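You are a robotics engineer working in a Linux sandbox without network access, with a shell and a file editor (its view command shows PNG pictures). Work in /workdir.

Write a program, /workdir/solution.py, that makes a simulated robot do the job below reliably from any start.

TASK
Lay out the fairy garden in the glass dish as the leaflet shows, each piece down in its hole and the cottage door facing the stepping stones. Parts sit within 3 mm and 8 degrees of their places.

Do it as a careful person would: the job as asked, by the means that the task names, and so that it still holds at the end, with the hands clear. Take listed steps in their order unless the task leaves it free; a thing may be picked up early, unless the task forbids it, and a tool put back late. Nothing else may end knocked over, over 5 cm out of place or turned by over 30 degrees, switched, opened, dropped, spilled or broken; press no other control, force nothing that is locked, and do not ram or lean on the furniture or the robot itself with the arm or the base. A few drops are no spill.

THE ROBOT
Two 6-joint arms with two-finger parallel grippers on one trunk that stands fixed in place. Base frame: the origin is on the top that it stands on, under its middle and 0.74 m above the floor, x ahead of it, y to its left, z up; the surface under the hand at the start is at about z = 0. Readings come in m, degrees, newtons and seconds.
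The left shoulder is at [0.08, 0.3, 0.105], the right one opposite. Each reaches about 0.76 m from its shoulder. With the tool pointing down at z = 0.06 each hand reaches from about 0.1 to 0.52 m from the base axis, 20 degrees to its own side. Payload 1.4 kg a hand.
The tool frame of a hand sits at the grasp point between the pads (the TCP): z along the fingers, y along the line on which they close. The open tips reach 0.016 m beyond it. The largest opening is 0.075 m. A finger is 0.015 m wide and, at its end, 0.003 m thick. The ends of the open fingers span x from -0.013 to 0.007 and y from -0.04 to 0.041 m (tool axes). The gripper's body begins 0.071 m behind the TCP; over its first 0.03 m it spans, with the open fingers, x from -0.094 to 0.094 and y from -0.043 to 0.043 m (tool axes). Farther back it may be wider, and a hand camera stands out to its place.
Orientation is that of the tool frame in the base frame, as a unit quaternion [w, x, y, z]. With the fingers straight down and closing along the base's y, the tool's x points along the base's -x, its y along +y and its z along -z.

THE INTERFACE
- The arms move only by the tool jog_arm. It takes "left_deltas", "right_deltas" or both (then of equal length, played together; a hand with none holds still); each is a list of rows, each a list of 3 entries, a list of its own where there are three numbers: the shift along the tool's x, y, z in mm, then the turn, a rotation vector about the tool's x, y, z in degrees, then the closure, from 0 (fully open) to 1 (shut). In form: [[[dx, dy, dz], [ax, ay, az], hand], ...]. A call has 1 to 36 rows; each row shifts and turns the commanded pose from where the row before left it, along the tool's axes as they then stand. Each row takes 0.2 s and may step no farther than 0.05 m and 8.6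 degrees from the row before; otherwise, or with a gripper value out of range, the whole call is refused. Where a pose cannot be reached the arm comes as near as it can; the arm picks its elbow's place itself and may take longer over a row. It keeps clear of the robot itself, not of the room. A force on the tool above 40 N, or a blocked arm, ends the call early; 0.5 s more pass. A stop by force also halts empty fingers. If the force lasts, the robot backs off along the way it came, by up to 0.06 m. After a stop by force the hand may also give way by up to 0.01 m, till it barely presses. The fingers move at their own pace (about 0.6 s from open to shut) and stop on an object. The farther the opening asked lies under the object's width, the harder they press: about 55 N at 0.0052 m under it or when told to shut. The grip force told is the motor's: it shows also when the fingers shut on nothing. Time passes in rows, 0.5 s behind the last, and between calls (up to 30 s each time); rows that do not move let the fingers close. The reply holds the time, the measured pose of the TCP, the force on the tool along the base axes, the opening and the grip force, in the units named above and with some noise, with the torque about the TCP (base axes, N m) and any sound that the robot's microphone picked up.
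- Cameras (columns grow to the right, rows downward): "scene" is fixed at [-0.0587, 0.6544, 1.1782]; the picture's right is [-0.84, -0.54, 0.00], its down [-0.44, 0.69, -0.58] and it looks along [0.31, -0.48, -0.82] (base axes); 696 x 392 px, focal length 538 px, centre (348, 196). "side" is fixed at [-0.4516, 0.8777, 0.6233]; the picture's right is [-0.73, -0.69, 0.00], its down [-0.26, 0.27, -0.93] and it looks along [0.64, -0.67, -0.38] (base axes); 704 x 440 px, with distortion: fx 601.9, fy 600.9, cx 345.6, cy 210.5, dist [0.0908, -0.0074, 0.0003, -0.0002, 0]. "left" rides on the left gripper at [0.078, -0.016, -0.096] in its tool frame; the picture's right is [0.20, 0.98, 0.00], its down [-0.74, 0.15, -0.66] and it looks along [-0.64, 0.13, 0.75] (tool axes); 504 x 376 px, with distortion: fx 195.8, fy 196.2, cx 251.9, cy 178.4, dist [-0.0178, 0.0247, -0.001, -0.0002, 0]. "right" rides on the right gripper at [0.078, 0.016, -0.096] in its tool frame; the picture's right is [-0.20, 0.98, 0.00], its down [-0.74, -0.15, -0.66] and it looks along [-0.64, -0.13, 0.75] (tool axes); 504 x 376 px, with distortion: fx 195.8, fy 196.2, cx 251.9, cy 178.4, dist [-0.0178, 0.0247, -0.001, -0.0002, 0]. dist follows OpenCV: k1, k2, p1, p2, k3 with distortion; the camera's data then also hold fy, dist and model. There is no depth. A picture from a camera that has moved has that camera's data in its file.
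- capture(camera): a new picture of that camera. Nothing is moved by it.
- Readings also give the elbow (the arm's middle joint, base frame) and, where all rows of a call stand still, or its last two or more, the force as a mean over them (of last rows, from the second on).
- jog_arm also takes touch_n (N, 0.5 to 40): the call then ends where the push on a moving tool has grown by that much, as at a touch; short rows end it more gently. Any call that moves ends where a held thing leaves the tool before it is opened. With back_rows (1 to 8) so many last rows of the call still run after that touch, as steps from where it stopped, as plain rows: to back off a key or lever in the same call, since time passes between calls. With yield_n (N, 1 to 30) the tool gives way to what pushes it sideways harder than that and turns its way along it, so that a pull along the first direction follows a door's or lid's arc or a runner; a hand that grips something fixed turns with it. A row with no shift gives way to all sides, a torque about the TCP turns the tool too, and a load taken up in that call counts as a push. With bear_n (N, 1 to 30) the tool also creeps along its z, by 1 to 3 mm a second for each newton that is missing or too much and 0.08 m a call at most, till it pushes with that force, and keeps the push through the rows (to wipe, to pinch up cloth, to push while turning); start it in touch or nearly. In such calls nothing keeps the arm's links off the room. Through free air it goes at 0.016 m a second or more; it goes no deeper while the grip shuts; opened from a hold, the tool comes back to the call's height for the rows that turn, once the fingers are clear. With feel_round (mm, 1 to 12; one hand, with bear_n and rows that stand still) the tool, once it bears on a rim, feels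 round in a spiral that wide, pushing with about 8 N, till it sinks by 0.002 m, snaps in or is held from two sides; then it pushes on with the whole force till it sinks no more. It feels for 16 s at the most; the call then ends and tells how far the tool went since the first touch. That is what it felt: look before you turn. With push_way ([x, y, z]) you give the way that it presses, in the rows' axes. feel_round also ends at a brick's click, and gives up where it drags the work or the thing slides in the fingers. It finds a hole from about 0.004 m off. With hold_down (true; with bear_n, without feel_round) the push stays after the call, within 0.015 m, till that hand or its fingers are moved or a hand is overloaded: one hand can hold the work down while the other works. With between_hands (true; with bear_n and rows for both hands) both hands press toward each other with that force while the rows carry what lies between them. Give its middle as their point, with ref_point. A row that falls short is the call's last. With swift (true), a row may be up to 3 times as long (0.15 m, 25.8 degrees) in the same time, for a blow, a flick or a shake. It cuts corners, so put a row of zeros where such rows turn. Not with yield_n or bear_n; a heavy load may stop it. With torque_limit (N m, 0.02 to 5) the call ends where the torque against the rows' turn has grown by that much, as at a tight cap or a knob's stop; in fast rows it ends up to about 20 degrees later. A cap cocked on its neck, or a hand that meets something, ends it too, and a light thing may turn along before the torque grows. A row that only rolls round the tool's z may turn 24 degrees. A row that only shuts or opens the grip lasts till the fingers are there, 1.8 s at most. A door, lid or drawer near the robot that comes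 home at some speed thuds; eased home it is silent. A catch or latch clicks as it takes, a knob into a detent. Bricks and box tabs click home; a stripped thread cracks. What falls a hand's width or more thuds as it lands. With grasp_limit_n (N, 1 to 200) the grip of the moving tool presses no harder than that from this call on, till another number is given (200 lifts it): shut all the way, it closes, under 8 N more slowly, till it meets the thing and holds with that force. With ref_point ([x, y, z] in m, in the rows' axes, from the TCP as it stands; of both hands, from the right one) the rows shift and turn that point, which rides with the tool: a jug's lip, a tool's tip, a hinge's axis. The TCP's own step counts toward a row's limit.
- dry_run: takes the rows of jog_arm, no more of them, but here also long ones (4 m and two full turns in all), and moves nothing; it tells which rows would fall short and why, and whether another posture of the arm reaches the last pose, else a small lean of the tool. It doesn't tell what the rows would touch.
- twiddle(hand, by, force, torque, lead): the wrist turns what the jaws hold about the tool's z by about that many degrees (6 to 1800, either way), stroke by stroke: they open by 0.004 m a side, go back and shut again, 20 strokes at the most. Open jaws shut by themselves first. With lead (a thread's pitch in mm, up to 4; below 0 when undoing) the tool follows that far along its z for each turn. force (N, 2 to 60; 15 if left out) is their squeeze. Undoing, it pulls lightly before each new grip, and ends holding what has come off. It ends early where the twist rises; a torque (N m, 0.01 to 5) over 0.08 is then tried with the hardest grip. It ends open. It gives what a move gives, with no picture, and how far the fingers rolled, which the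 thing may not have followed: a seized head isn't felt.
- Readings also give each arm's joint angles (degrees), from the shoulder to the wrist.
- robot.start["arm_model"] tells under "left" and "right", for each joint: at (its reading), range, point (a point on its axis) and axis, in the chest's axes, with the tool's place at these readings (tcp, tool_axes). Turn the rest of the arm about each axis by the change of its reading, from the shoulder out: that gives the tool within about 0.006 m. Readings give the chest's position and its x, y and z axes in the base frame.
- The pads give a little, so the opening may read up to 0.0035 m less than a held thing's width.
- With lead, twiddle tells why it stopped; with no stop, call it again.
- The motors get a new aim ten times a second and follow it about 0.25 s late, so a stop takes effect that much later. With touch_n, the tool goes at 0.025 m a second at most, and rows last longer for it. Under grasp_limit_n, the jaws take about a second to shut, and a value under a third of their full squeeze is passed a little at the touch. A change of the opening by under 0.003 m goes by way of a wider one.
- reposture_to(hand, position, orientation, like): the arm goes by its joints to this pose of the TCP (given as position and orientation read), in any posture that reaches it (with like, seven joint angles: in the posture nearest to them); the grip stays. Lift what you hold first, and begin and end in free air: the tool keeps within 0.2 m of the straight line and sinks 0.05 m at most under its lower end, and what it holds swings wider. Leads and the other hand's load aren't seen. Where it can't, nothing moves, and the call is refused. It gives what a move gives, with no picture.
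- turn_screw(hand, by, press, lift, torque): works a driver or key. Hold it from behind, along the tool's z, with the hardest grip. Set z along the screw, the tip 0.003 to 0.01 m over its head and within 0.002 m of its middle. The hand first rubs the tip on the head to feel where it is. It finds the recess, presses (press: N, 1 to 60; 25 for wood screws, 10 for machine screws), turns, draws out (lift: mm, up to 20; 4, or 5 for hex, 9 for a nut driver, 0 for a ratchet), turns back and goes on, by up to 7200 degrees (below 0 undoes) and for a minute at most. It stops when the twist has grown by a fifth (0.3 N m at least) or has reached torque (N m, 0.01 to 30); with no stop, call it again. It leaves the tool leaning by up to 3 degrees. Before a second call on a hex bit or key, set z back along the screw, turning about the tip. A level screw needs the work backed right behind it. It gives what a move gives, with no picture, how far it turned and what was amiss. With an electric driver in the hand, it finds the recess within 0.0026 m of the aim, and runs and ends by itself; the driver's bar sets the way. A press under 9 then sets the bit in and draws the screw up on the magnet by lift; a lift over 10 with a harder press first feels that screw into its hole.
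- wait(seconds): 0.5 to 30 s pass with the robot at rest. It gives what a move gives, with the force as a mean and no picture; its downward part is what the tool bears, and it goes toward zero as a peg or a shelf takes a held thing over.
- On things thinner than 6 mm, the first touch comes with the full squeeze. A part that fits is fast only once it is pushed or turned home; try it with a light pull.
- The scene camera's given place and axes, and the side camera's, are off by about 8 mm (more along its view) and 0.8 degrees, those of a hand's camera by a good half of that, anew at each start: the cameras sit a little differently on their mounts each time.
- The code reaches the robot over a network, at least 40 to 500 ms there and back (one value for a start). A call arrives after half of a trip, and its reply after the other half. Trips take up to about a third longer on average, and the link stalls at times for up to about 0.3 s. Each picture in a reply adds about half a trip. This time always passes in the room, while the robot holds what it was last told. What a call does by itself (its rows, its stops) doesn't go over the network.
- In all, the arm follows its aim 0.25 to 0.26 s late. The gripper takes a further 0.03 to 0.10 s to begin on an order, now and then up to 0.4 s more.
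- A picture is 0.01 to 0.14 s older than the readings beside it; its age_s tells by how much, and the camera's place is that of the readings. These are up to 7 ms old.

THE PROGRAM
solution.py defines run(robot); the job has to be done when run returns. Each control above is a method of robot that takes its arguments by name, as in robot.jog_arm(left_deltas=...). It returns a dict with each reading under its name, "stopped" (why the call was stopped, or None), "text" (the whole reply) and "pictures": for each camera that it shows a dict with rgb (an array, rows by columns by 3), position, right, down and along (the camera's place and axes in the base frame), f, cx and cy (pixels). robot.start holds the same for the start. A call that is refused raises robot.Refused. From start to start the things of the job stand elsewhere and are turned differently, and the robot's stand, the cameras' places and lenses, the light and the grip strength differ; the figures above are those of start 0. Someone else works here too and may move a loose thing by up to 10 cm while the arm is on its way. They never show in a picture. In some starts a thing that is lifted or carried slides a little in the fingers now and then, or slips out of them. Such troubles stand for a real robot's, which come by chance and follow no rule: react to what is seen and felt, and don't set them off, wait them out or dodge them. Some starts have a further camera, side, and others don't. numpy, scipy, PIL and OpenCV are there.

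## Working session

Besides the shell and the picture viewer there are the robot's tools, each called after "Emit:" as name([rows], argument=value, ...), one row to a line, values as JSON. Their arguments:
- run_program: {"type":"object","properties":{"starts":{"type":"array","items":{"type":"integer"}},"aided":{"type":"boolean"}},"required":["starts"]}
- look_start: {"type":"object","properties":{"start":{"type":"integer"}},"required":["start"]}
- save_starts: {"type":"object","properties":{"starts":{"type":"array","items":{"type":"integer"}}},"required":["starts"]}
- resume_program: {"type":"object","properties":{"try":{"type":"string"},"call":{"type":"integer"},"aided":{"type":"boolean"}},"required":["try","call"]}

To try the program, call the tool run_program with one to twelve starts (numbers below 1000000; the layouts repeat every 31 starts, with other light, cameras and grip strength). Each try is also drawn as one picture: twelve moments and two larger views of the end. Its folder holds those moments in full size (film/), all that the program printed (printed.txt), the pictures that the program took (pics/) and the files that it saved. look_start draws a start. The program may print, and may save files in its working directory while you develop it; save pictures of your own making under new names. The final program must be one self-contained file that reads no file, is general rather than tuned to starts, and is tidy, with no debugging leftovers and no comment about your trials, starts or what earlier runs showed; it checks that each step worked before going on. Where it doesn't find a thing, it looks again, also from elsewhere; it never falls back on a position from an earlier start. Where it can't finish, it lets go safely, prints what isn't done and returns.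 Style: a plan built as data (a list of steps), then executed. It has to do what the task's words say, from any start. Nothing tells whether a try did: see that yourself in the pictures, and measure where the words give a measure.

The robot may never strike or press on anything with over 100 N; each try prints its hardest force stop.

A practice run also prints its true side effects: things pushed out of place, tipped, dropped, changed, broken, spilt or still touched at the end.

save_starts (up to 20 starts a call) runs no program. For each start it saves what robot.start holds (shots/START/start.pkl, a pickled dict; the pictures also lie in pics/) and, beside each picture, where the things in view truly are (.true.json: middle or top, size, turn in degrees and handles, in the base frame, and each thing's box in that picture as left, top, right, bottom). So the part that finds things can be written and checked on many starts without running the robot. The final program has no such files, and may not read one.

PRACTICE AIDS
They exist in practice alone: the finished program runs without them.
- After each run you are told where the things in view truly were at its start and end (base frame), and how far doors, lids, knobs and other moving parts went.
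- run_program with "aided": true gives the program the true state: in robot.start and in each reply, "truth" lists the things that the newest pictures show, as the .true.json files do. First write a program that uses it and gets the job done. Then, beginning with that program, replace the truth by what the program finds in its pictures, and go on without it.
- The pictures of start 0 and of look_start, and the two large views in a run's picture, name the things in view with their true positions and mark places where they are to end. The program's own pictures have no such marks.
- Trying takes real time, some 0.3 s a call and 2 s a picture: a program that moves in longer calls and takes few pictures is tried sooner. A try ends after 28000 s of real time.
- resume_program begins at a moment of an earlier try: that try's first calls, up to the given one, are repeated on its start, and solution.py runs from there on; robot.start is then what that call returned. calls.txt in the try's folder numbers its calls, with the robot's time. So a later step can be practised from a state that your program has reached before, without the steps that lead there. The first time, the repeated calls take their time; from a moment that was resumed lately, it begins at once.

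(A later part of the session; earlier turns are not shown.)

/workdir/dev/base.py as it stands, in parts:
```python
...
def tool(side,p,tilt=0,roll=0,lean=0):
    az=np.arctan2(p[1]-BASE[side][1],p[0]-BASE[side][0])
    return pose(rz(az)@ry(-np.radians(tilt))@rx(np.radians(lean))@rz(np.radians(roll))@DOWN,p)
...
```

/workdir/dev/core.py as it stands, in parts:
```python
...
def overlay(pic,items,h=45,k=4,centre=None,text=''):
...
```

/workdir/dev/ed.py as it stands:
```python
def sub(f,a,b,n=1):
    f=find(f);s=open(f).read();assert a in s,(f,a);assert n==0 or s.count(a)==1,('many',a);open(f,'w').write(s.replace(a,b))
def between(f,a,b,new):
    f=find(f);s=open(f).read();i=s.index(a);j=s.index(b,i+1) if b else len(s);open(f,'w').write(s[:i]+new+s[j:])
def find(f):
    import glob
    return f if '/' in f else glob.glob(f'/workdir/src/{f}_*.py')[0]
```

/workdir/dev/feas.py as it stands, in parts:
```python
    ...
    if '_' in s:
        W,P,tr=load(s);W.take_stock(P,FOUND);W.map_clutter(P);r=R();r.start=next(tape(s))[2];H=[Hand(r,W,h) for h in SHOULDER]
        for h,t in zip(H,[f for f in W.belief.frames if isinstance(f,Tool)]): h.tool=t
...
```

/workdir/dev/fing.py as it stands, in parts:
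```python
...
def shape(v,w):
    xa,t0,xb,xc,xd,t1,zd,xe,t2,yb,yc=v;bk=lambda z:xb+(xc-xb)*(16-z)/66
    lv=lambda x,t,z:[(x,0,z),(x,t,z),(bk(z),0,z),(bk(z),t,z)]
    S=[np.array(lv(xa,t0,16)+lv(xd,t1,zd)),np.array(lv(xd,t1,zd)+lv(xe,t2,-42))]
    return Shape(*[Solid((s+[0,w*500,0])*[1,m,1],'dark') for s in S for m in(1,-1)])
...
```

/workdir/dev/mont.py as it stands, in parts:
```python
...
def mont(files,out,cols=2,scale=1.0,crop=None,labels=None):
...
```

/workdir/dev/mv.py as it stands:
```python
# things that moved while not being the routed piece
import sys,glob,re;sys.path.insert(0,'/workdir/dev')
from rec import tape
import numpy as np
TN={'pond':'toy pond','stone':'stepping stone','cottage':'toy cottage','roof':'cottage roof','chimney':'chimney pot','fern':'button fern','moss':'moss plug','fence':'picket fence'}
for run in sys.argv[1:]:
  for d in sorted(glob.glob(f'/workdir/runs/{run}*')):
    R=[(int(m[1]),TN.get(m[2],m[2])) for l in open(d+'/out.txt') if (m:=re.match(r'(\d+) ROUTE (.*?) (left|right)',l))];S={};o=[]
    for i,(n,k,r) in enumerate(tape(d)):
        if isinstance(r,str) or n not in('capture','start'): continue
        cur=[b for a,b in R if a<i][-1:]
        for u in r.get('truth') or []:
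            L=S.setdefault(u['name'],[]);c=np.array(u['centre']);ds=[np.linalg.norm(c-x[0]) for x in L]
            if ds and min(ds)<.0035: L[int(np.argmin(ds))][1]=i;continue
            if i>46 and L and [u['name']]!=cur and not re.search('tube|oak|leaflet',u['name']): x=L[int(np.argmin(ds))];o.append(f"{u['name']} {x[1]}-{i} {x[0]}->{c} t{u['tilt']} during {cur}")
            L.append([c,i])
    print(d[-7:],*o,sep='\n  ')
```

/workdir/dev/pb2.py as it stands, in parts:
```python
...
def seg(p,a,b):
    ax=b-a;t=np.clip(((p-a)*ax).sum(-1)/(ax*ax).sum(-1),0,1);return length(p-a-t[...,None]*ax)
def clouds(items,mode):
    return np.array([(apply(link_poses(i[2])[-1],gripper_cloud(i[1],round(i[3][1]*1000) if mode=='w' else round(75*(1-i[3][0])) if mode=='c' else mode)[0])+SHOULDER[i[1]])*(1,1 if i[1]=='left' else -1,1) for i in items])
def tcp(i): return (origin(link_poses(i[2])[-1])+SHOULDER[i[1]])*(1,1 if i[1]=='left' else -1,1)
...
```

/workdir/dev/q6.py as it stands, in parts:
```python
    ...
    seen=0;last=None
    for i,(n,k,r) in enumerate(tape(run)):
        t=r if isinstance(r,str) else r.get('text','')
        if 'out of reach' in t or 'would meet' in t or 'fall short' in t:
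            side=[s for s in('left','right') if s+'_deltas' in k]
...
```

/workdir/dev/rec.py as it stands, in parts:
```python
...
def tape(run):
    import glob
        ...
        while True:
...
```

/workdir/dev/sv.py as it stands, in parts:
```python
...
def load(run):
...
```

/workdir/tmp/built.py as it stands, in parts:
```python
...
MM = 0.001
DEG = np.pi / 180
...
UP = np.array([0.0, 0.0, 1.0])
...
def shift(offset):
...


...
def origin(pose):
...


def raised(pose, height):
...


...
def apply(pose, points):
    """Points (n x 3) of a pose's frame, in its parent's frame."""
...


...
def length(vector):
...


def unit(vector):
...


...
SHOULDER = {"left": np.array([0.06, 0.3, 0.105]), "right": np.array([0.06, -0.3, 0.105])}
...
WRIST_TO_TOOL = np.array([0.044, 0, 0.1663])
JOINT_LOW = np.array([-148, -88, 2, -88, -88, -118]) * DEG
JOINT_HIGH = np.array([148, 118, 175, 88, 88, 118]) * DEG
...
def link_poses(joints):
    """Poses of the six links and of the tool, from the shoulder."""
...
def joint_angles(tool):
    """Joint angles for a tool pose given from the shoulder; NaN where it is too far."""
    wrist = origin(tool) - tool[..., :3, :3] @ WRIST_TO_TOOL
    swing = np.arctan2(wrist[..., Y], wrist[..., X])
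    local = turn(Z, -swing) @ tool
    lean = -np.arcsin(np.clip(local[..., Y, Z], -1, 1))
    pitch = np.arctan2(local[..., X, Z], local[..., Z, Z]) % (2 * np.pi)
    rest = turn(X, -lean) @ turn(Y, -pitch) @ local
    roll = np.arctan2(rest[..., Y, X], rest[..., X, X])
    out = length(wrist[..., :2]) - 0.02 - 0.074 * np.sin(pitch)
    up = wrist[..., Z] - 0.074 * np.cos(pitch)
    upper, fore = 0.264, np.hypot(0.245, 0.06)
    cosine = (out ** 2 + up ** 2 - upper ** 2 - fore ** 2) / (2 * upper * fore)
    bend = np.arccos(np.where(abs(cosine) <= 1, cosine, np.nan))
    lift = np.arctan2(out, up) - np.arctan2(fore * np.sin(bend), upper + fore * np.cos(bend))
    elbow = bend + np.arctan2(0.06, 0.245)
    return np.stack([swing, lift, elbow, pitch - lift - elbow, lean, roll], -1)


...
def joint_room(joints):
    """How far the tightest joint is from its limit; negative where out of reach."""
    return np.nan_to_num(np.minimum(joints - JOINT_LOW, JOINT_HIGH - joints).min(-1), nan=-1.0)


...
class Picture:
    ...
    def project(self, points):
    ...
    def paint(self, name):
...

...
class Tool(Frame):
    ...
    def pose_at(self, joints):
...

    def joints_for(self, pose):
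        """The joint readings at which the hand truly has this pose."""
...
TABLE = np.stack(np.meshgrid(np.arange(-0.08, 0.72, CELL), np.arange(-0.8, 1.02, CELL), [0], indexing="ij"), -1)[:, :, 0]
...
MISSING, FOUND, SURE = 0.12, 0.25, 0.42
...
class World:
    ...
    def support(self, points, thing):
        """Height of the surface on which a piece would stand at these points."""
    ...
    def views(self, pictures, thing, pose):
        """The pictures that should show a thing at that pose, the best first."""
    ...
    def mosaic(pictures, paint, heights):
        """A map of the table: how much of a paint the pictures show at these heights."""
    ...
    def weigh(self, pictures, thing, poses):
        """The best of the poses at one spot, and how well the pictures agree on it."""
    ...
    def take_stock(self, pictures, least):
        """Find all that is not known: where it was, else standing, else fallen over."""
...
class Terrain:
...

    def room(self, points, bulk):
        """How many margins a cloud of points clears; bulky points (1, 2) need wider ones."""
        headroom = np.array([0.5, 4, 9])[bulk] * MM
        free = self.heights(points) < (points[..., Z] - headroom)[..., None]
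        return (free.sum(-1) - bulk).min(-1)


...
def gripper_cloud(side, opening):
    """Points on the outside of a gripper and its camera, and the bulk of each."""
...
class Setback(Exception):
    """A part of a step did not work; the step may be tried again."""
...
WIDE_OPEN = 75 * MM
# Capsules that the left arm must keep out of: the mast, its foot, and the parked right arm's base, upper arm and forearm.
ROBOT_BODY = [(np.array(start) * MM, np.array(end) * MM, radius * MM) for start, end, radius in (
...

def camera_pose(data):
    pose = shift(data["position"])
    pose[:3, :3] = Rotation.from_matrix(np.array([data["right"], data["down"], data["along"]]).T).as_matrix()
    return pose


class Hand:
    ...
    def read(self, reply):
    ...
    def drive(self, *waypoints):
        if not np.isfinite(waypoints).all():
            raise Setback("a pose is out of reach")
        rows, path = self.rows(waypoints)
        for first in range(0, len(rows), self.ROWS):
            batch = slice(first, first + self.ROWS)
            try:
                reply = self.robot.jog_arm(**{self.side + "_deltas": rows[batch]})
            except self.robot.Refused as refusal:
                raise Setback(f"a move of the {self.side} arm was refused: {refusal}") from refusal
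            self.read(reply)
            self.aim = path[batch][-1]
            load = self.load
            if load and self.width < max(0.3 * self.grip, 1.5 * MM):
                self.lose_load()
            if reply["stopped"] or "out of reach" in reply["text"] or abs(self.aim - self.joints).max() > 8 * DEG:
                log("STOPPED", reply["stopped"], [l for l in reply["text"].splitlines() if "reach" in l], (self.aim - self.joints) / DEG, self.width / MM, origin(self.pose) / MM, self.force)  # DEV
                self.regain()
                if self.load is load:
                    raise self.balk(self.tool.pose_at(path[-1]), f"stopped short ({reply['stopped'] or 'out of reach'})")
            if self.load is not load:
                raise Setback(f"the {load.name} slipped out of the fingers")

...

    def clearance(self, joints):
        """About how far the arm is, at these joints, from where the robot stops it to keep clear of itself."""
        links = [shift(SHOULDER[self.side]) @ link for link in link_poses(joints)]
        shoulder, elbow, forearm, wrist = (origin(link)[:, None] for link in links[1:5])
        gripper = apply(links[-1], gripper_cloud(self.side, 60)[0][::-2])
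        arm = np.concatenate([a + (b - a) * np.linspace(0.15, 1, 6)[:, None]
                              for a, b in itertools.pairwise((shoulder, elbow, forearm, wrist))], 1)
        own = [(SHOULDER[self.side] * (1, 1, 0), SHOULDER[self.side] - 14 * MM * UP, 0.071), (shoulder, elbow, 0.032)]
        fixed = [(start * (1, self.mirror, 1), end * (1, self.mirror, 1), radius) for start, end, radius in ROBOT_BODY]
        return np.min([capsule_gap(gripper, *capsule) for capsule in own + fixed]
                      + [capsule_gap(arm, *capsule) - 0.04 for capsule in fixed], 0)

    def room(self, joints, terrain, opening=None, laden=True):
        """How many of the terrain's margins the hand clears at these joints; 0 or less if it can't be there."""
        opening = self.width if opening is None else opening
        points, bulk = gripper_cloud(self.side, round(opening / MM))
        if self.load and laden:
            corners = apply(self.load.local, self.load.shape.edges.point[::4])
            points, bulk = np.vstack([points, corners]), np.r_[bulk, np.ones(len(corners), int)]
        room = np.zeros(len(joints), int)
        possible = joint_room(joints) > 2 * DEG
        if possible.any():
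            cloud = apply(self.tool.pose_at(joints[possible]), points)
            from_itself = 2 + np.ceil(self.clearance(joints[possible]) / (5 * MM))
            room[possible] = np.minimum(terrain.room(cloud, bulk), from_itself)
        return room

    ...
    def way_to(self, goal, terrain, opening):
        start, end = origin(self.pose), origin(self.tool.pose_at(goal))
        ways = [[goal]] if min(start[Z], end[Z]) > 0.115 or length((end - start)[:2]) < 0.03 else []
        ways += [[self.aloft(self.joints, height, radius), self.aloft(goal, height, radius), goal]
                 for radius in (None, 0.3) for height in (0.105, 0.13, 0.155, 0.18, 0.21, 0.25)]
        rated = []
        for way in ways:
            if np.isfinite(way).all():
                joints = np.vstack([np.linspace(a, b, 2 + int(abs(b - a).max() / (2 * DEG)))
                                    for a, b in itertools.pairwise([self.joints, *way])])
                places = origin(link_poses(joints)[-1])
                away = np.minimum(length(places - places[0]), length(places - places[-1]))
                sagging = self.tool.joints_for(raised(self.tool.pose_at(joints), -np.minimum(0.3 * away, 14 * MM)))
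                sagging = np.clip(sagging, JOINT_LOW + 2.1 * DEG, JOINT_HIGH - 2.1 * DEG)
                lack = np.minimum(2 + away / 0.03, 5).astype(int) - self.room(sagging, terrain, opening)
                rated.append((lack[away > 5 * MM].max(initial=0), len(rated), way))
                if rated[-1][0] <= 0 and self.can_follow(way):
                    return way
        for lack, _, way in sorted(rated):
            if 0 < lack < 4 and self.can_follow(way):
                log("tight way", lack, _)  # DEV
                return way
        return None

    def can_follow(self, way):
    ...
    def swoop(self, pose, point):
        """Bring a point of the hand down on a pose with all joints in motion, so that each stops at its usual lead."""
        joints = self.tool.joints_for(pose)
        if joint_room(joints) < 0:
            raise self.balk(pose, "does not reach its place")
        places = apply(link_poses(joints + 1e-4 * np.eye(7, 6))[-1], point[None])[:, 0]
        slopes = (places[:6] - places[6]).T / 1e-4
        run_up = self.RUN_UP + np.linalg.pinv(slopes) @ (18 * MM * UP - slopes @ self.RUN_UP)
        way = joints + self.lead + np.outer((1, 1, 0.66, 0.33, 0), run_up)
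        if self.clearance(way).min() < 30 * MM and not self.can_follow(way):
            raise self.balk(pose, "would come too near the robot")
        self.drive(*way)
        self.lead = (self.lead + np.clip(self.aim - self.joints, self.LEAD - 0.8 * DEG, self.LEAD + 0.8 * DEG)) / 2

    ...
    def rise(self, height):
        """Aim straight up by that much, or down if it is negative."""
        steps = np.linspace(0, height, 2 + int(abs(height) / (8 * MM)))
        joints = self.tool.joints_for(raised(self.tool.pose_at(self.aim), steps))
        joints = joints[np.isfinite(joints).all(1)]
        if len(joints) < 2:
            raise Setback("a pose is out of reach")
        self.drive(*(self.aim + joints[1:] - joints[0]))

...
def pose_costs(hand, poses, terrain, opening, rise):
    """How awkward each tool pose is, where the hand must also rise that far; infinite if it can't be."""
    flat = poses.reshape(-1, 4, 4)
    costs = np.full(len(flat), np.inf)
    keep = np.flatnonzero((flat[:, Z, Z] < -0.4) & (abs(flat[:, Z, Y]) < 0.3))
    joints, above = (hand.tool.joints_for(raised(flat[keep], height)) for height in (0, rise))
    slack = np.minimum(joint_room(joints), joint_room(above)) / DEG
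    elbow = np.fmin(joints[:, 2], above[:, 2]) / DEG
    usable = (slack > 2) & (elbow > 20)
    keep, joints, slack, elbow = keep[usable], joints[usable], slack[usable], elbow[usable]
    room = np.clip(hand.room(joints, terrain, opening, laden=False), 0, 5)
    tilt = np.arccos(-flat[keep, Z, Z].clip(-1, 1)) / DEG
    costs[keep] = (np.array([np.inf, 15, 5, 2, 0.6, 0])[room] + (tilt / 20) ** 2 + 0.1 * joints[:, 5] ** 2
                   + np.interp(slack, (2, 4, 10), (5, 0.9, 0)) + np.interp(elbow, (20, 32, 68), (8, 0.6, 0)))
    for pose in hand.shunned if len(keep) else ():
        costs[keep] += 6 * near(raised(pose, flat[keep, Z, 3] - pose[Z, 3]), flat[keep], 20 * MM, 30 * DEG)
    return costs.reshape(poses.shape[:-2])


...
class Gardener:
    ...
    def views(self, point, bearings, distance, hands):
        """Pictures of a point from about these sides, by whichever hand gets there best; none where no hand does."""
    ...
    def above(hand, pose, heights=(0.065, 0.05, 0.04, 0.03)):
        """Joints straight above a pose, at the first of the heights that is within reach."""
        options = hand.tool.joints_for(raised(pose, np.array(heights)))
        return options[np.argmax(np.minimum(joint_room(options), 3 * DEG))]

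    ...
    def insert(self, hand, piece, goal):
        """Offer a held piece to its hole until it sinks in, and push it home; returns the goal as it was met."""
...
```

```bash
cd /workdir/dev; cat > pb3.py <<'E'
from pb2 import *
Bb=[b for b in B if tcp(b)[1]>.14];Ff=[f for f in F[::5] if tcp(f)[1]>.14 and tcp(f)[0]<.18 and tcp(f)[2]<.1]
PB,PF=clouds(Bb,'w'),clouds(Ff,'w')
def ua(items): return np.array([[(origin(link_poses(i[2])[k])+SHOULDER[i[1]])*(1,1 if i[1]=='left' else -1,1) for k in (1,2)] for i in items])
UB,UF=ua(Bb),ua(Ff)
v=lambda *a:np.array(a)
n=PB.shape[1];part=np.r_[np.zeros(n-102,int),np.ones(60,int),np.full(30,2),np.full(12,3)]
pts=gripper_cloud('left',40)[0]
def clear(P,U,x):
    return np.array([seg(P,v(x[0],.3-x[1],x[2]),v(x[0],.3+x[1],x[2]))-x[3],seg(P,v(x[12],.3-x[1],x[2]),v(x[12],.3+x[1],x[2]))-x[3],seg(P,v(.06,.3,0),v(.06,.3,x[4]))-x[5],seg(P,U[:,:1],U[:,1:])-x[6],length(P-U[:,:1])-x[7]])-v(0,*x[8:11])[part]
x0=np.array([.07,.08,.01,.045,.05,.065,.03,.05,0,0,0,0,.05])
def res(x): return np.r_[clear(PB,UB,x).min((0,2))+.0015,np.minimum(clear(PF,UF,x).min((0,2)),0),(x-x0)*.05]
keep=clear(PF,UF,x0).min((0,2))<.02;PF,UF=PF[keep],UF[keep]
r=least_squares(res,x0,loss='soft_l1',f_scale=.002,max_nfev=20);x=r.x
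C=clear(PB,UB,x);c=C.min((0,2));print((x*1000).round(),r.cost,np.percentile(c,[0,5,25,50,75,95,100])*1000,(clear(PF,UF,x).min((0,2))<-.003).mean())
w=C.transpose(1,0,2).reshape(len(c),-1).argmin(1);print(collections.Counter((int(k//n),int(part[k%n])) for k in w))
for key in sorted(set((b[0],b[1],round(b[3][1],2)) for b in Bb)):
    m=[k for k,b in enumerate(Bb) if (b[0],b[1],round(b[3][1],2))==key];print(key,len(m),np.percentile(c[m],[10,50,90])*1000)
for k in np.r_[np.argsort(-c)[:10],np.argsort(c)[:8]]: print(round(c[k]*1000),w[k]//n,(pts[w[k]%n]*1000).round(),Bb[k][:2],Bb[k][3],(Bb[k][2]/DEG).round(),(PB[k,w[k]%n]*1000).round())
E
time python pb3.py
```

```text
[ 77.  94.  35.  24.  41.  65.  36.  47. -10.  -5.  -5.   0.  53.] 0.0022430973732927638 [-17.27  -7.24  -3.47  -1.02   1.74   6.71  23.49] 0.012812299807815503
Counter({(0, 0): 152, (4, 0): 89, (1, 0): 75, (4, 3): 73, (3, 3): 50, (4, 1): 12, (2, 0): 5, (4, 2): 2, (0, 1): 2, (0, 3): 1, (1, 3): 1})
(0, 'left', 0.07) 17 [-7.   -3.53  1.53]
(0, 'right', 0.07) 22 [-8.83 -4.1  -0.83]
(3, 'left', 0.07) 25 [-9.96 -2.95  1.87]
(3, 'right', 0.07) 19 [-5.54 -2.23  1.41]
(4, 'left', 0.0) 30 [-6.   -0.57  8.81]
(4, 'left', 0.04) 34 [-4.82 -1.01  4.66]
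(4, 'left', 0.07) 46 [-7.5  -0.35  4.36]
(4, 'right', 0.0) 27 [-4.7  -0.77  3.82]
(4, 'right', 0.04) 26 [-3.49 -0.14  5.05]
(4, 'right', 0.07) 50 [-5.04 -0.39  6.21]
(5, 'left', 0.0) 17 [-4.84  0.51  4.28]
(5, 'left', 0.04) 28 [-4.92  0.45  5.06]
(5, 'left', 0.08) 30 [-5.23 -1.52  2.92]
(5, 'right', 0.0) 25 [-2.93 -0.01  3.88]
(5, 'right', 0.04) 30 [-3.38  0.37  3.9 ]
(5, 'right', 0.08) 36 [-4.15 -0.69  3.87]
23 0 [  7. -23.  16.] (4, 'left') (0.5, 0.0019) [-97.   2. 123.  78.  -2.  50.] [ 87. 165.  56.]
20 1 [-78.  45. -64.] (4, 'left') (0.0, 0.0019) [ 112.  -16.  149.   58.   33. -112.] [ 56. 408.  76.]
16 1 [ 6. 23. 12.] (5, 'left') (0.5, 0.04) [-99.  -9. 133.  62.  -9. -33.] [ 58. 167.  34.]
15 4 [  94.    0. -112.] (4, 'left') (1.0, 0.0749) [ 52. -13. 141.  43. -10.   1.] [ 97. 367. 112.]
15 4 [ 62. -32. -82.] (5, 'left') (1.0, 0.0019) [-107.  -28.  143.   58.  -17.   25.] [ 82. 237. 127.]
13 4 [ 94.   0. -82.] (4, 'right') (1.0, 0.0019) [-94.  -6. 138.  49.  -1.  -5.] [ 44. 372.  93.]
13 4 [  62.  -32. -112.] (4, 'right') (0.0, 0.075) [-85. -47. 157.  35.  23. -30.] [ 21. 357. 101.]
11 4 [ 94. -32. -82.] (5, 'right') (0.5, 0.0751) [ 94. -23. 133.  65.   2.  -4.] [ 38. 259. 149.]
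10 4 [ 94. -32. -82.] (5, 'left') (0.5, 0.0751) [ 67. -15. 133.  64.   1.   7.] [ 96. 337. 145.]
10 4 [ 94. -32. -82.] (5, 'left') (0.5, 0.04) [ 69. -28. 142.  55. -18.  21.] [ 30. 351. 122.]
-17 4 [ 94. -32. -82.] (4, 'left') (0.5, 0.075) [115. -35. 138.  65.  34.  41.] [ 38. 329. 122.]
-15 0 [  7. -23.  16.] (4, 'left') (0.0, 0.075) [ 63. -14. 136.  65.  -9.  37.] [ 81. 401.  38.]
-14 0 [ 6. 23. 12.] (3, 'left') (1.0, 0.075) [-78. -18. 138.  64.  -6. -55.] [ 82. 199.  37.]
-13 3 [ 94.   0. -82.] (3, 'left') (1.0, 0.075) [ 47. -33. 134.  80.  -1.  -4.] [ 58. 286. 181.]
-12 3 [ 94.   0. -82.] (4, 'left') (0.0, 0.04) [-29. -31. 140.  73.   1.  -7.] [ 47. 288. 155.]
-12 3 [ 94.   0. -82.] (0, 'left') (0.0, 0.075) [-73. -47. 134.  77.  -2.  -4.] [ 47. 319. 167.]
-12 4 [ 94. -32. -82.] (0, 'right') (0.5, 0.075) [-93. -15. 141.  60. -18. -35.] [ 34. 337. 108.]
-11 3 [ 94.   0. -82.] (0, 'right') (0.0, 0.075) [-21. -30. 138.  72.  -3.   5.] [ 67. 285. 156.]
real	0m28.483s
user	0m27.192s
sys	0m0.196s
```

```bash
cd /workdir/dev; python - <<'E'
s=open('pb3.py').read()
i=s.index('def clear');j=s.index('def res')
s=s[:i]+'''part[(part==0)&(pts[:,2]<-.012)]=4
def sd(d): return length(np.maximum(d,0))+np.minimum(d.max(-1),0)
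def clear(P,U,x):
    e=unit((U[:,:1]-(.06,.3,0))*(1,1,0));f=np.cross(UP,e);Q=P-(.06,.3,0);L=np.stack([(Q*e).sum(-1),(Q*f).sum(-1),Q[...,2]],-1)
    g=unit(U[:,1:]-U[:,:1]);h=np.cross(f,g);Q=P-U[:,:1];M=np.stack([(Q*h).sum(-1),(Q*f).sum(-1),(Q*g).sum(-1)],-1)
    return np.array([sd(abs(P-(.06,.3,0))-x[:3]),sd(abs(L-(x[3],0,0))-x[4:7]),sd(abs(M-(0,0,.13))-(x[7],x[8],.16))])-.005-v(0,*x[9:13])[part]
x0=np.array([.036,.1,.045,.01,.045,.04,.13,.03,.035,0,0,0,0])
'''+s[j:]
open('pb3.py','w').write(s)
E
time python pb3.py
```

```text
[ 30. 104.  51.  11.  46.  18. 126.  30.  21.  -5. -17.  -3.   1.] 0.0021443473722455187 [-15.01  -6.68  -3.33  -1.31   1.29   6.81  25.42] 0.015424164524421594
Counter({(0, 0): 142, (0, 4): 90, (2, 3): 90, (1, 4): 58, (1, 3): 29, (2, 4): 22, (1, 1): 17, (1, 0): 5, (0, 1): 3, (2, 1): 2, (0, 3): 2, (2, 0): 2})
(0, 'left', 0.07) 17 [-6.76 -3.05  0.66]
(0, 'right', 0.07) 22 [-7.27 -3.21  0.47]
(3, 'left', 0.07) 25 [-8.85 -3.23  3.28]
(3, 'right', 0.07) 19 [-6.67 -3.    1.43]
(4, 'left', 0.0) 30 [-3.46  0.74  8.21]
(4, 'left', 0.04) 34 [-6.18 -1.29  4.48]
(4, 'left', 0.07) 46 [-5.74 -0.73  3.79]
(4, 'right', 0.0) 27 [-4.19 -0.55  4.28]
(4, 'right', 0.04) 26 [-2.24 -0.54  7.17]
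(4, 'right', 0.07) 50 [-4.6  -1.56  3.16]
(5, 'left', 0.0) 17 [-4.86  0.2   4.6 ]
(5, 'left', 0.04) 28 [-4.57  0.58  4.82]
(5, 'left', 0.08) 30 [-3.86 -1.79  4.86]
(5, 'right', 0.0) 25 [-3.54 -0.76  5.82]
(5, 'right', 0.04) 30 [-3.03 -0.49  3.99]
(5, 'right', 0.08) 36 [-4.08 -0.98  3.96]
25 0 [  7. -23.  16.] (4, 'left') (0.5, 0.0019) [-97.   2. 123.  78.  -2.  50.] [ 87. 165.  56.]
23 0 [ 7. 23. 16.] (5, 'left') (0.5, 0.04) [-99.  -9. 133.  62.  -9. -33.] [ 58. 167.  30.]
19 0 [  7.  43. -54.] (4, 'left') (1.0, 0.04) [ 84. -35. 153.  40.  25. -12.] [ 91. 427.  62.]
19 2 [ 62. -32. -82.] (5, 'left') (1.0, 0.0019) [-107.  -28.  143.   58.  -17.   25.] [ 82. 237. 127.]
16 1 [  94.    0. -112.] (4, 'left') (1.0, 0.0749) [ 52. -13. 141.  43. -10.   1.] [ 97. 367. 112.]
16 0 [-94.  10. -68.] (4, 'left') (0.0, 0.0019) [ 112.  -16.  149.   58.   33. -112.] [ 36. 407.  67.]
16 2 [  62.    0. -112.] (4, 'right') (0.5, 0.04) [-103.  -40.  154.   40.   -6.   18.] [ 83. 371. 107.]
15 0 [  7.  45. -64.] (4, 'right') (0.0, 0.075) [-85. -47. 157.  35.  23. -30.] [ 57. 419.  67.]
13 2 [  94.  -32. -112.] (5, 'left') (0.5, 0.04) [ 69. -28. 142.  55. -18.  21.] [ 37. 342. 150.]
11 1 [ 94. -32. -82.] (4, 'right') (1.0, 0.0019) [-94.  -6. 138.  49.  -1.  -5.] [ 76. 372.  93.]
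-15 2 [ 94.   0. -82.] (0, 'left') (0.0, 0.075) [-73. -47. 134.  77.  -2.  -4.] [ 47. 319. 167.]
-15 2 [ 94.   0. -82.] (3, 'left') (1.0, 0.075) [ 47. -33. 134.  80.  -1.  -4.] [ 58. 286. 181.]
-13 2 [ 94. -32. -82.] (3, 'left') (1.0, 0.075) [ 41. -25. 133.  76.   2.  13.] [ 68. 301. 178.]
-12 2 [ 94. -32. -82.] (4, 'right') (1.0, 0.075) [-59. -32. 131.  80.  -0. -11.] [ 61. 290. 189.]
-11 0 [ 94.   0. -82.] (5, 'right') (0.0, 0.0019) [-87. -14. 146.  45. -38. -45.] [ 40. 396.  36.]
-10 2 [ 94.   0. -82.] (4, 'left') (0.5, 0.075) [-94. -27. 135.  71.   1.  -2.] [ 52. 285. 162.]
-10 0 [  6. -24.   8.] (4, 'left') (0.0, 0.075) [ 63. -14. 136.  65.  -9.  37.] [ 83. 400.  46.]
-9 2 [ 94.   0. -82.] (0, 'right') (0.5, 0.075) [ 15. -28. 134.  73.  -0.  -3.] [ 74. 303. 167.]
real	0m46.818s
user	0m42.620s
sys	0m2.671s
```

```bash
cd /workdir/dev; cat > pb4.py <<'E'
from pb2 import *
Bb=B;Ff=F[::7]
def prep(items):
    P=clouds(items,'w')[:,::-2]
    U=np.array([[(origin(l)+SHOULDER[i[1]])*(1,1 if i[1]=='left' else -1,1) for l in link_poses(i[2])[1:5]] for i in items])
    t=np.linspace(.15,1,6)[:,None]
    A=np.concatenate([U[:,k:k+1]+(U[:,k+1:k+2]-U[:,k:k+1])*t for k in range(3)],1)
    return [P,U,A]
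SB,SF=prep(Bb),prep(Ff);v=lambda *a:np.array(a)
def sd(d): return length(np.maximum(d,0))+np.minimum(d.max(-1),0)
def clear(S,x):
    P,U,A=S;Q=P.copy();Q[...,1]=abs(Q[...,1])
    return np.array([(abs(Q-(.06,.3,0))-x[:3]).max(-1).min(1),seg(P,v(.06,.3,0),U[:,:1]).min(1)-x[3],seg(P,U[:,:1],U[:,1:2]).min(1)-x[4],
      seg(P,v(x[5],0,.05),v(x[6],0,.45)).min(1)-x[7],(abs(P)-x[8:11]).max(-1).min(1),seg(A,v(x[5],0,.05),v(x[6],0,.45)).min(1)-x[7]-x[11],seg(P,v(.06,-.3,0),v(.078,-.308,.105)).min(1)-x[3]])
x0=np.array([.036,.11,.055,.05,.032,.027,-.134,.02,.057,.057,.07,.04])
k=clear(SF,x0).min(0)<.025;SF=[a[k] for a in SF]
def res(x): return np.r_[clear(SB,x).min(0)+.0015,np.minimum(clear(SF,x).min(0),0),(x-x0)*.05]
r=least_squares(res,x0,loss='soft_l1',f_scale=.002,max_nfev=20);x=r.x
C=clear(SB,x);c=C.min(0);w=C.argmin(0);print((x*1000).round(),r.cost,np.percentile(c,[0,5,25,50,75,95,100])*1000,(clear(SF,x).min(0)<-.003).mean())
for j in range(7): 
    if (w==j).any(): print(j,(w==j).sum(),np.percentile(c[w==j],[0,5,25,50,75,95,100])*1000)
for k in np.argsort(-c)[:14]: print(round(c[k]*1000),w[k],Bb[k][:2],Bb[k][3],(Bb[k][2]/DEG).round(),(tcp(Bb[k])*1000).round())
E
time python pb4.py
```

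```text
[  37.  112.   56.   47.   43.   21. -128.   20.   51.   42.   58.   15.] 0.0038772288205881048 [-16.6   -8.29  -3.39  -1.11   2.3    8.72  37.17] 0.019077196095829637
0 279 [-10.82  -5.73  -2.85  -1.16   1.3    5.2   22.09]
1 123 [-16.11  -7.31  -3.42  -1.05   2.2    6.21  11.15]
2 118 [-16.6   -9.04  -4.34  -0.66   3.2    8.37  18.25]
3 83 [-13.04  -8.9   -3.84  -1.2    4.15  14.41  37.17]
4 52 [-12.68 -10.04  -4.25  -0.63   5.7   12.71  19.28]
5 1 [-1.13 -1.13 -1.13 -1.13 -1.13 -1.13 -1.13]
37 3 (5, 'left') (0.0, 0.0019) [-104.  -12.  127.   69.   -1.   82.] [ 62. 107.  74.]
32 3 (4, 'left') (0.0, 0.075) [-109.  -15.  125.   65.  -14.    9.] [ 45. 113.  98.]
22 0 (5, 'right') (0.0, 0.0751) [100. -10. 132.  59.  -0. -28.] [ 50. 131.  47.]
21 3 (5, 'left') (0.5, 0.04) [-99.  -9. 133.  62.  -9. -33.] [ 37. 151.  41.]
19 4 (5, 'right') (0.0, 0.0751) [  88.   21.  100.   60.   -1. -101.] [115. -60.  35.]
18 2 (3, 'left') (0.5, 0.075) [-97.  -0. 136.  55. -28.  15.] [129. 137.  31.]
18 3 (4, 'left') (0.5, 0.0019) [-97.   2. 123.  78.  -2.  50.] [ 82. 153.  68.]
17 0 (4, 'right') (0.0, 0.0019) [-79. -19. 148.  33.  22.  17.] [ 47. 499.  11.]
16 0 (5, 'right') (0.0, 0.0751) [107.  -8. 131.  71.  14. -77.] [ 92. 127.  68.]
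15 4 (5, 'right') (0.0, 0.04) [ 87.  23.  98.  59.  -4. -98.] [114. -67.  29.]
15 3 (5, 'right') (1.0, 0.0751) [ 98.  -0. 126.  66.  -0. -34.] [ 60. 131.  47.]
13 4 (4, 'left') (1.0, 0.04) [-88.   5. 121.  65.   8.  40.] [ 73. 105.  41.]
13 0 (4, 'left') (0.0, 0.0019) [ 112.  -16.  149.   58.   33. -112.] [118. 487.  47.]
13 3 (5, 'left') (0.5, 0.04) [-97.  -1. 126.  61.  -8.  34.] [ 86. 105.  47.]
real	0m25.791s
user	0m25.248s
sys	0m0.215s
```

```bash
cd /workdir; tail -32 runs/018_start2/out.txt | cut -c1-170 | grep -v '^    '; echo; tail -40 runs/018_start26/out.txt | cut -c1-170| grep -v '^    '; python - <<'E'
import sys;sys.path.insert(0,'dev')
from rec import tape
for run in ('018_start2','018_start26'):
    T=[(i,n,r.get('left_joint angles'),r.get('right_joint angles')) for i,(n,k,r) in enumerate(tape(run)) if not isinstance(r,str)]
    for t in T[-6:]: print(t)
E
```

```text
106 ROUTE stone left cost 3.0 tilt 15 width 24 gate stone [  0.8  50.4  55.5  62.2  -3.0 -18.1]
Traceback (most recent call last):
  File "solution.py", line 2103, in run
  File "solution.py", line 2048, in run
  File "solution.py", line 2052, in work
  File "solution.py", line 2000, in place
  File "solution.py", line 1683, in persist
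  File "solution.py", line 2092, in _advance
  File "solution.py", line 1991, in advance
  File "solution.py", line 1783, in fetch
  File "solution.py", line 1426, in travel
  File "solution.py", line 1447, in way_to
ValueError: cannot convert float NaN to integer
real 313 cpu 42 MB 304

522    held 3.40 [ 0.0  0.2  0.0  0.7 -0.0 -0.1] | err [ 2.0  0.3 -0.3] tilt 0/1 foot 0.011
526     shifted fence 12.50 1.00 [-7.8  1.4 -1.9  1.7  2.4 -5.8]
526     shifted dish 78.99 1.00 [ -0.0   0.0  -0.3  -8.2 -10.6  -0.6]
526     shifted yellow toadstool 5.94 0.30 [ 0.3  1.3  0.1  1.9  2.3 -3.9]
526   watch [46.8 57.2] [-0.2  7.8  2.2  1.2 -1.5  5.9] | err [  2.4  11.6 -11.6] tilt 7/2 foot 0.09
Traceback (most recent call last):
  File "solution.py", line 2103, in run
  File "solution.py", line 2048, in run
  File "solution.py", line 2052, in work
  File "solution.py", line 2000, in place
  File "solution.py", line 1683, in persist
  File "solution.py", line 2092, in _advance
  File "solution.py", line 1992, in advance
  File "solution.py", line 1895, in deliver
  File "solution.py", line 1847, in insert
  File "solution.py", line 1834, in bring
  File "solution.py", line 1426, in travel
  File "solution.py", line 1447, in way_to
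ValueError: cannot convert float NaN to integer
real 930 cpu 57 MB 303
(101, 'capture', None, None)
(102, 'dry_run', None, None)
(103, 'jog_arm', [-24.4, -13.7, 0.0, 89.8, 83.8, 90.5, 0.9], [-24.5, -13.8, 0.0, 89.9, 83.5, 90.7, 0.8])
(104, 'dry_run', None, None)
(105, 'jog_arm', [-0.8, 62.9, 0.0, 17.7, 86.5, 91.9, 14.2], [-24.5, -13.8, 0.0, 89.9, 83.5, 90.7, 0.8])
(106, 'capture', None, None)
(521, 'jog_arm', [-24.8, -13.9, 0.0, 89.7, 84.0, 89.6, -0.1], [12.1, 11.7, 0.0, 112.7, 28.1, 93.1, 3.9])
(522, 'jog_arm', [-24.8, -13.9, 0.0, 89.7, 84.0, 89.6, -0.1], [12.0, 11.8, 0.0, 112.7, 28.0, 92.8, 3.8])
(523, 'jog_arm', [-24.8, -13.9, 0.0, 89.7, 84.0, 89.6, -0.1], [11.8, 10.8, 0.0, 108.1, 34.7, 92.7, 3.7])
(524, 'dry_run', None, None)
(525, 'jog_arm', [-24.8, -13.9, 0.0, 89.7, 84.0, 89.6, -0.1], [51.6, 60.2, 0.0, 15.4, 80.1, 72.3, -34.5])
(526, 'capture', None, None)
```

```bash
cd /workdir/dev; cp -r ../src ../tmp/src_019; python - <<'E'
from ed import *
sub('p1','''"""Joint angles for a tool pose given from the shoulder; NaN where it is too far."""''','''"""Joint angles for a tool pose given from the shoulder. Where it is too far, the elbow is just past its limit."""''')
sub('p1','bend = np.arccos(np.where(abs(cosine) <= 1, cosine, np.nan))','bend = np.arccos(np.clip(cosine, -1, np.cos(10 * DEG)))')
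sub('p1','[-148, -88, 2, -88','[-148, -88, 24, -88')
sub('p1','return np.nan_to_num(np.minimum(joints - JOINT_LOW, JOINT_HIGH - joints).min(-1), nan=-1.0)','return np.minimum(joints - JOINT_LOW, JOINT_HIGH - joints).min(-1)')
between('p6','# Capsules that the left arm','def camera_pose','''# What the left hand must keep out of. Boxes (middle, half sides): the arms' plates and the mast's foot.
# Capsules (ends, radius): the mast, and the parked right arm's base, upper arm and forearm.
ROBOT_BOXES = np.array([((60, 300, 0), (37, 112, 56)), ((60, -300, 0), (37, 112, 56)), ((0, 0, 0), (54, 46, 60))]) * MM
ROBOT_CAPSULES = [(np.array(start) * MM, np.array(end) * MM, radius * MM) for start, end, radius in (
    ((21, 0, 50), (-128, 0, 450), 23), ((60, -300, 0), (78, -308, 105), 50),
    ((78, -308, 105), (21, -282, 361), 50), ((0, -272, 420), (222, -376, 481), 50))]


def capsule_gap(points, start, end, radius):
    """How far each point stays outside a capsule."""
    axis, offset = end - start, points - start
    part = np.clip((offset * axis).sum(-1) / (axis * axis).sum(-1), 0, 1)
    return length(offset - part[..., None] * axis) - radius


''')
between('p6','    def clearance(','    def room(','''    def clearance(self, joints, opening):
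        """About how far the hand is, at these joints, from where the robot stops it to keep clear of itself."""
        links = [shift(SHOULDER[self.side]) @ link for link in link_poses(joints)]
        as_left = (1, self.mirror, 1)
        points = apply(links[-1], gripper_cloud(self.side, round(opening / MM))[0][::-2]) * as_left
        shoulder, elbow = (origin(link)[:, None] * as_left for link in links[1:3])
        own = [(SHOULDER["left"] * (1, 1, 0), shoulder, 0.047), (shoulder, elbow, 0.043)]
        return np.min([capsule_gap(points, *capsule) for capsule in own + ROBOT_CAPSULES]
                      + [(abs(points - middle) - half).max(-1) for middle, half in ROBOT_BOXES], (0, 2))

''')
sub('p6','self.clearance(joints[possible]) / (5 * MM))','self.clearance(joints[possible], opening) / (5 * MM))')
sub('p6','self.clearance(way).min()','self.clearance(way, self.width).min()')
sub('p6','''        if not np.isfinite(waypoints).all():
            raise Setback("a pose is out of reach")
''','')
between('p6','        for way in ways:\n','        for lack, _, way in sorted','''        for way in ways:
            joints = np.vstack([np.linspace(a, b, 2 + int(abs(b - a).max() / (2 * DEG)))
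                                for a, b in itertools.pairwise([self.joints, *way])])
            places = origin(link_poses(joints)[-1])
            away = np.minimum(length(places - places[0]), length(places - places[-1]))
            sagging = self.tool.joints_for(raised(self.tool.pose_at(joints), -np.minimum(0.3 * away, 14 * MM)))
            sagging = np.clip(sagging, JOINT_LOW + 2.1 * DEG, JOINT_HIGH - 2.1 * DEG)
            lack = np.minimum(2 + away / 0.03, 5).astype(int) - self.room(sagging, terrain, opening)
            rated.append((lack[away > 5 * MM].max(initial=0), len(rated), way))
            if rated[-1][0] <= 0 and self.can_follow(way):
                return way
''')
sub('p6','''        joints = joints[np.isfinite(joints).all(1)]
        if len(joints) < 2:
            raise Setback("a pose is out of reach")
''','')
sub('p7','''    elbow = np.fmin(joints[:, 2], above[:, 2]) / DEG
    usable = (slack > 2) & (elbow > 20)
''','''    elbow = np.minimum(joints[:, 2], above[:, 2]) / DEG
    usable = slack > 2
''')
sub('p7','np.interp(elbow, (20, 32, 68), (8, 0.6, 0))','np.interp(elbow, (26, 40, 68), (2, 0.5, 0))')
sub('p8','return options[np.argmax(np.minimum(joint_room(options), 3 * DEG))]','return options[np.argmax(np.minimum(joint_room(options), 3 * DEG) + 0.1 * np.minimum(options[:, 2], 36 * DEG))]')
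E
cat ds.py; cat sv.py; cat truth.py; python mv.py 018 | cut -c1-200
```

```text
from core import *
from sv import TN
class Cam:
    def __init__(s,p): s.pose=p
def pic(d):
    p=Picture(d['data'],Cam(d['cam']));p.blockers=[(fingers_shape(round(d['width']/MM)),d['tool'])];p.joints=0;return p
def data(*runs):
    for f in sorted(glob.glob('/workdir/tmp/ds_*.pkl')):
        if not runs or any(r in f for r in runs): yield from pickle.load(open(f,'rb'))
def seated(d,name):
    "true poses of seated pieces, tied to the believed dish"
    D=d['things'][0][1];td=[u for u in d['truth'] if u['name']=='planting dish']
    for n,T,k,seat,held in d['things']:
        if name in n and seat in HOLES and td:
            c=[u for u in d['truth'] if u['name']==TN.get(n,n)]
            if not c: continue
            u=min(c,key=lambda u:length(origin(T)[:2]-u['centre'][:2]))
            if u['tilt'] or abs(u['foot_top_z'][0]-(SOIL-HOLES[seat][2])*MM)>.0006 or length(origin(T)[:2]-u['centre'][:2])>.02: continue
            P=T.copy();P[:3,:3]=D[:3,:3];P[:3,3]=origin(D)+(np.array(u['centre'])-td[0]['centre'])*(1,1,0)+u['foot_top_z'][0]*UP
            yield n,P,T
def block(d,T): return [(KINDS[n].shape,P) for n,P,k,_,_ in d['things'] if k and P is not T]
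from core import *
from rec import tape
NAMES=['pond','stone','stone','cottage','roof','chimney','yellow toadstool','red toadstool','red toadstool','fern','fern','moss','fence','fence']
TN={'pond':'toy pond','stone':'stepping stone','cottage':'toy cottage','roof':'cottage roof','chimney':'chimney pot','fern':'button fern','moss':'moss plug','fence':'picket fence','dish':'planting dish','holder':'ornament holder','leaflet':'fairy garden leaflet'}
def load(run):
    W=World(NAMES);B=W.belief;T={h:Tool(B,h) for h in SHOULDER};C={h:Frame(B,T[h],mount(h),spread(.3,.3,4,4)) for h in T};P=[];tr=[]
    for n,k,r in tape(run):
        tr+=r.get('truth',[])
        if n=='capture':
            h=k['camera'];p=r['pictures'][h]
            P.append(Picture(p,C[h],joint_angles(shift(-SHOULDER[h])@camT(p)@inverse(mount(h))),fingers_shape(75)) if h in T else Picture(p,Frame(B,None,camT(p),spread(.5,.5,7,7))))
    for h in T:
        for p in [p for p in P if p.camera is C[h]][:3]:
            p.refresh();A,S=B.relation(T[h],C[h]);f=p.match(p.fingers,T[h].pose,S);B.correct(A,*tempered(f,p,p.fingers))
    return W,P,tr
if __name__=='__main__':
  for run in sys.argv[1:]:
    t=time.time();W,P,tr=load(run);W.take_stock(P);W.map_clutter(P);o=[]
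    for th in W.things:
        c=[u for u in tr if u['name']==TN.get(th.name,th.name)]
        if not th.known: o.append(th.name+' LOST')
        elif c: u=min(c,key=lambda u:length(th.centre-u['centre']));o.append(f"{th.name[:5]} {((th.centre-u['centre'])*1000).round().astype(int)}"+(f" y{(np.arctan2(th.pose[1,0],th.pose[0,0])/DEG-u['yaw']+90)%360-90:.0f}" if th.kind.yaws else '')+(f" t{th.tilt/DEG:.0f}/{u['tilt']}" if u['tilt'] or th.tilt>.1 else ''))
    print(run,round(time.time()-t),'s',' | '.join(o))
import json,glob
def truth(s):
    th=[]
    for f in sorted(glob.glob(f'/workdir/shots/{s}/pics/*.true.json')):
        for t in json.load(open(f))['things']:
            if not any(u['name']==t['name'] and u['centre']==t['centre'] for u in th if 'centre' in u and 'centre' in t): th.append(t)
    return th
start19
  yellow toadstool 176-183 [ 0.225 -0.054  0.023]->[ 0.225 -0.067  0.01 ] t77 during ['cottage roof']
_start2
start22
start26
_start3
start30
_start4
_start5
```

```bash
cd /workdir/dev; cat > hist.py <<'E'
# hist.py RUN name from to : truth history
import sys;sys.path.insert(0,'/workdir/dev')
from rec import tape
seen=[]
for i,(n,k,r) in enumerate(tape(sys.argv[1])):
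    if isinstance(r,str) or n not in('capture','start'): continue
    if i>int(sys.argv[4]): break
    for u in r.get('truth') or []:
        key=(tuple(u['centre']),u['tilt'])
        if sys.argv[2] in u['name'] and key not in seen:
            seen.append(key)
            if i>=int(sys.argv[3]): print(i,k.get('camera'),u['name'],u['centre'],u['yaw'],u['tilt'])
E
python hist.py 018_start4 yellow 0 240; python hist.py 018_start3 stone 0 100;  python hist.py 018_start5 stone 0 460; grep -E "find (yellow|stone)" ../runs/018_start4/out.txt | head -5;  grep -E "find (stone)" ../runs/018_start3/out.txt | head;  grep -E "find (stone)" ../runs/018_start5/out.txt | head -8; ./lg 018_start3 70 76; ./lg 018_start4 205 215;  ./lg 018_start5 430 441
```

```text
0 None yellow toadstool [0.23, -0.253, 0.023] 167.0 0
214 right yellow toadstool [0.262, -0.304, 0.01] -164.0 77
0 None stepping stone [0.433, 0.028, 0.008] 109.0 0
0 None stepping stone [0.497, 0.37, 0.008] 116.0 0
75 left stepping stone [0.459, 0.074, 0.008] 117.0 0
78 left stepping stone [0.471, 0.094, 0.008] 117.0 0
0 None stepping stone [0.148, 0.336, 0.008] -147.0 0
0 None stepping stone [0.255, 0.44, 0.008] -58.0 0
423 left stepping stone [0.25, 0.099, 0.089] 128.0 1
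425 left stepping stone [0.253, 0.095, 0.064] 127.0 2
434 left stepping stone [0.255, 0.096, 0.052] 127.0 0
440 left stepping stone [0.306, 0.473, 0.008] -58.0 0
443 left stepping stone [0.313, 0.478, 0.008] -57.0 0
46 find yellow toadstool [(0.6, 2.17, 229, -256, 0, 0)]
46 find stone [(0.73, 3.67, 159, 93, 0, 0), (0.71, 3.87, 460, 135, 0, 0), (0.4, 0.98, 513, -50, 0, 0), (0.32, 1.54, 505, 48, 0, 0)]
46 find stone [(0.71, 3.87, 461, 135, 0, 0), (0.4, 0.98, 513, -50, 0, 0), (0.33, 1.56, 507, 48, 0, 0)]
236 find yellow toadstool [(0.61, 3.07, 251, -287, 4, 74), (0.6, 3.06, 250, -287, 4, 75)]
46 find stone [(0.76, 4.12, 432, 28, 0, 0), (0.73, 4.35, 497, 371, 0, 0), (0.46, 1.28, 519, -164, 0, 0), (0.42, 1.62, 500, -706, 0, 0)]
46 find stone [(0.73, 4.35, 497, 371, 0, 0), (0.46, 1.28, 519, -164, 0, 0), (0.41, 1.54, 503, -707, 0, 0), (0.41, 1.39, 519, -217, 0, 0)]
95 find stone [(0.71, 3.67, 470, 95, 0, 0), (0.53, 2.02, 518, -141, 12, 110), (0.46, 2.29, 500, 57, 14, 84), (0.46, 1.29, 515, 53, 0, 0)]
46 find stone [(0.72, 4.69, 260, 445, 0, 0), (0.51, 1.73, 466, 178, 0, 0), (0.44, 1.52, 466, 294, 0, 0), (0.38, 1.28, 466, 144, 0, 0)]
46 find stone [(0.51, 1.71, 466, 178, 0, 0), (0.44, 1.51, 466, 294, 0, 0), (0.38, 1.28, 467, 144, 0, 0), (0.29, 1.66, 457, -573, 0, 0)]
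92 find stone [(0.52, 2.8, 585, -463, 12, 78), (0.48, 2.64, 619, -476, 12, 78), (0.44, 2.46, 82, 220, 12, 89)]
108 find stone []
108 find stone []
154 find stone [(0.63, 2.02, 621, -572, 12, 112), (0.57, 2.28, 463, 315, 12, 91), (0.5, 2.35, 468, 250, 13, 102), (0.4, 1.42, 467, 149, 0, 0)]
170 find stone [(0.44, 2.2, 191, -607, 12, 86)]
186 find stone []
72 verify 0.84 True [-0.1 -0.1 0.1 -0.5 -0.3 -0.6] | err [0 0 -0.5] tilt 0/0 foot 044
72 ROUTE stone left cost 0.6 tilt 0 width 24 door stone [-31.9 40.6 71.8 62.6 0.9 -94.9]
75 sight stone 07 [0 0 0 0 0 0] | err [-27.2 -46.3 -0.5] tilt 0/0 foot 0
Setback: the stone is not where it was.
Looking for the stone.
208 sight cottage 0.90 [0 0 0 0 0 -0.0] | err [-0.2 -0.7 0] tilt 0/0 foot 0
208 facing 0.97 0.99
209 DRY left hand would fall short: row 4, 5 (row 4: the arm would meet the robot's body; short by 006 m and 1.0 degrees; no clear posture reaches the last pose from here
Setback: the left hand would come too near the robot.
209 ROUTE yellow toadstool right cost 1.9 tilt 10 width 24 right toadstool [15.5 0.2 126.6 60.6 -1.2 2.2]
214 sight yellow toadstool 00 [0 0 0 0 0 0] | err [-33.3 48.1 12.7] tilt 0/77 foot -0.012
Setback: the yellow toadstool is not where it was.
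Looking for the yellow toadstool.
430 landed 0 4.9 of 5.8 [0.1 0.3 0.1 -1.6 1.0 -1.1] [4.2 -2.8 10.4] | err [1.5 -1.0 -2.4] tilt 0/2 foot 047
434 verify 0.97 True [0.2 -0.1 0 -0.4 -0.3 -0.2] | err [-0.3 0.5 -0.7] tilt 0/0 foot 044
437 verify 0.92 True [0.4 0 0.1 -0.3 -0.1 -0.4] | err [-0.2 0.3 -0.9] tilt 0/0 foot 044
437 ROUTE stone left cost 0.3 tilt 0 width 24 gate stone [35.0 10.4 118.0 55.9 -1.0 -10.8]
440 sight stone 03 [0 0 0 0 0 0] | err [-45.7 -27.9 -0.5] tilt 0/0 foot 0
Setback: the stone is not where it was.
Looking for the stone.
```

```bash
cd /workdir/dev; python - <<'E'
s=open('sv.py').read()
s=s.replace("def load(run):","def load(run,stop=46):").replace("    for n,k,r in tape(run):\n","    for i,(n,k,r) in enumerate(tape(run)):\n        if i>stop: break\n").replace("W.take_stock(P);","W.take_stock(P,FOUND);")
open('sv.py','w').write(s)
E
cat > e1.py <<'E'
from sv import *
W,P,tr=load('018_start5');W.take_stock(P,FOUND)
st=[p for p in W.pieces if p.name=='stone'][1];st.known=False
T=shift((.150,.340,0));V=W.views(P,st,T);print(len(V),W.weigh(P,st,[T]))
ims=[overlay(p,[(st.shape,T)],30,4) for p in V[:6]]
ims2=[cv2.cvtColor(cv2.resize(cv2.getRectSubPix(p.paint('light')*2,(61,61),tuple(p.project(origin(T)[None])[0].round())),None,fx=4,fy=4)[::-1,::-1],cv2.COLOR_GRAY2BGR) for p in V[:6]]
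mont(ims+ims2,'/workdir/tmp/a.png',len(ims))
m=W.mosaic(P,'light',W.support(TABLE,st)+.015);cv2.imwrite('/workdir/tmp/b.png',cv2.resize((m[::-1,::-1]*255).astype(np.uint8),None,fx=2,fy=2))
E
python e1.py
```

```text
2 Verdict(score=np.float64(0.5462954253893594), evidence=np.float64(2.166176102998538), pose=array([[ 1.  , -0.  , -0.  ,  0.15],
       [-0.  ,  1.  , -0.  ,  0.34],
       [ 0.  ,  0.  ,  1.  ,  0.  ],
       [ 0.  ,  0.  ,  0.  ,  1.  ]]))
```

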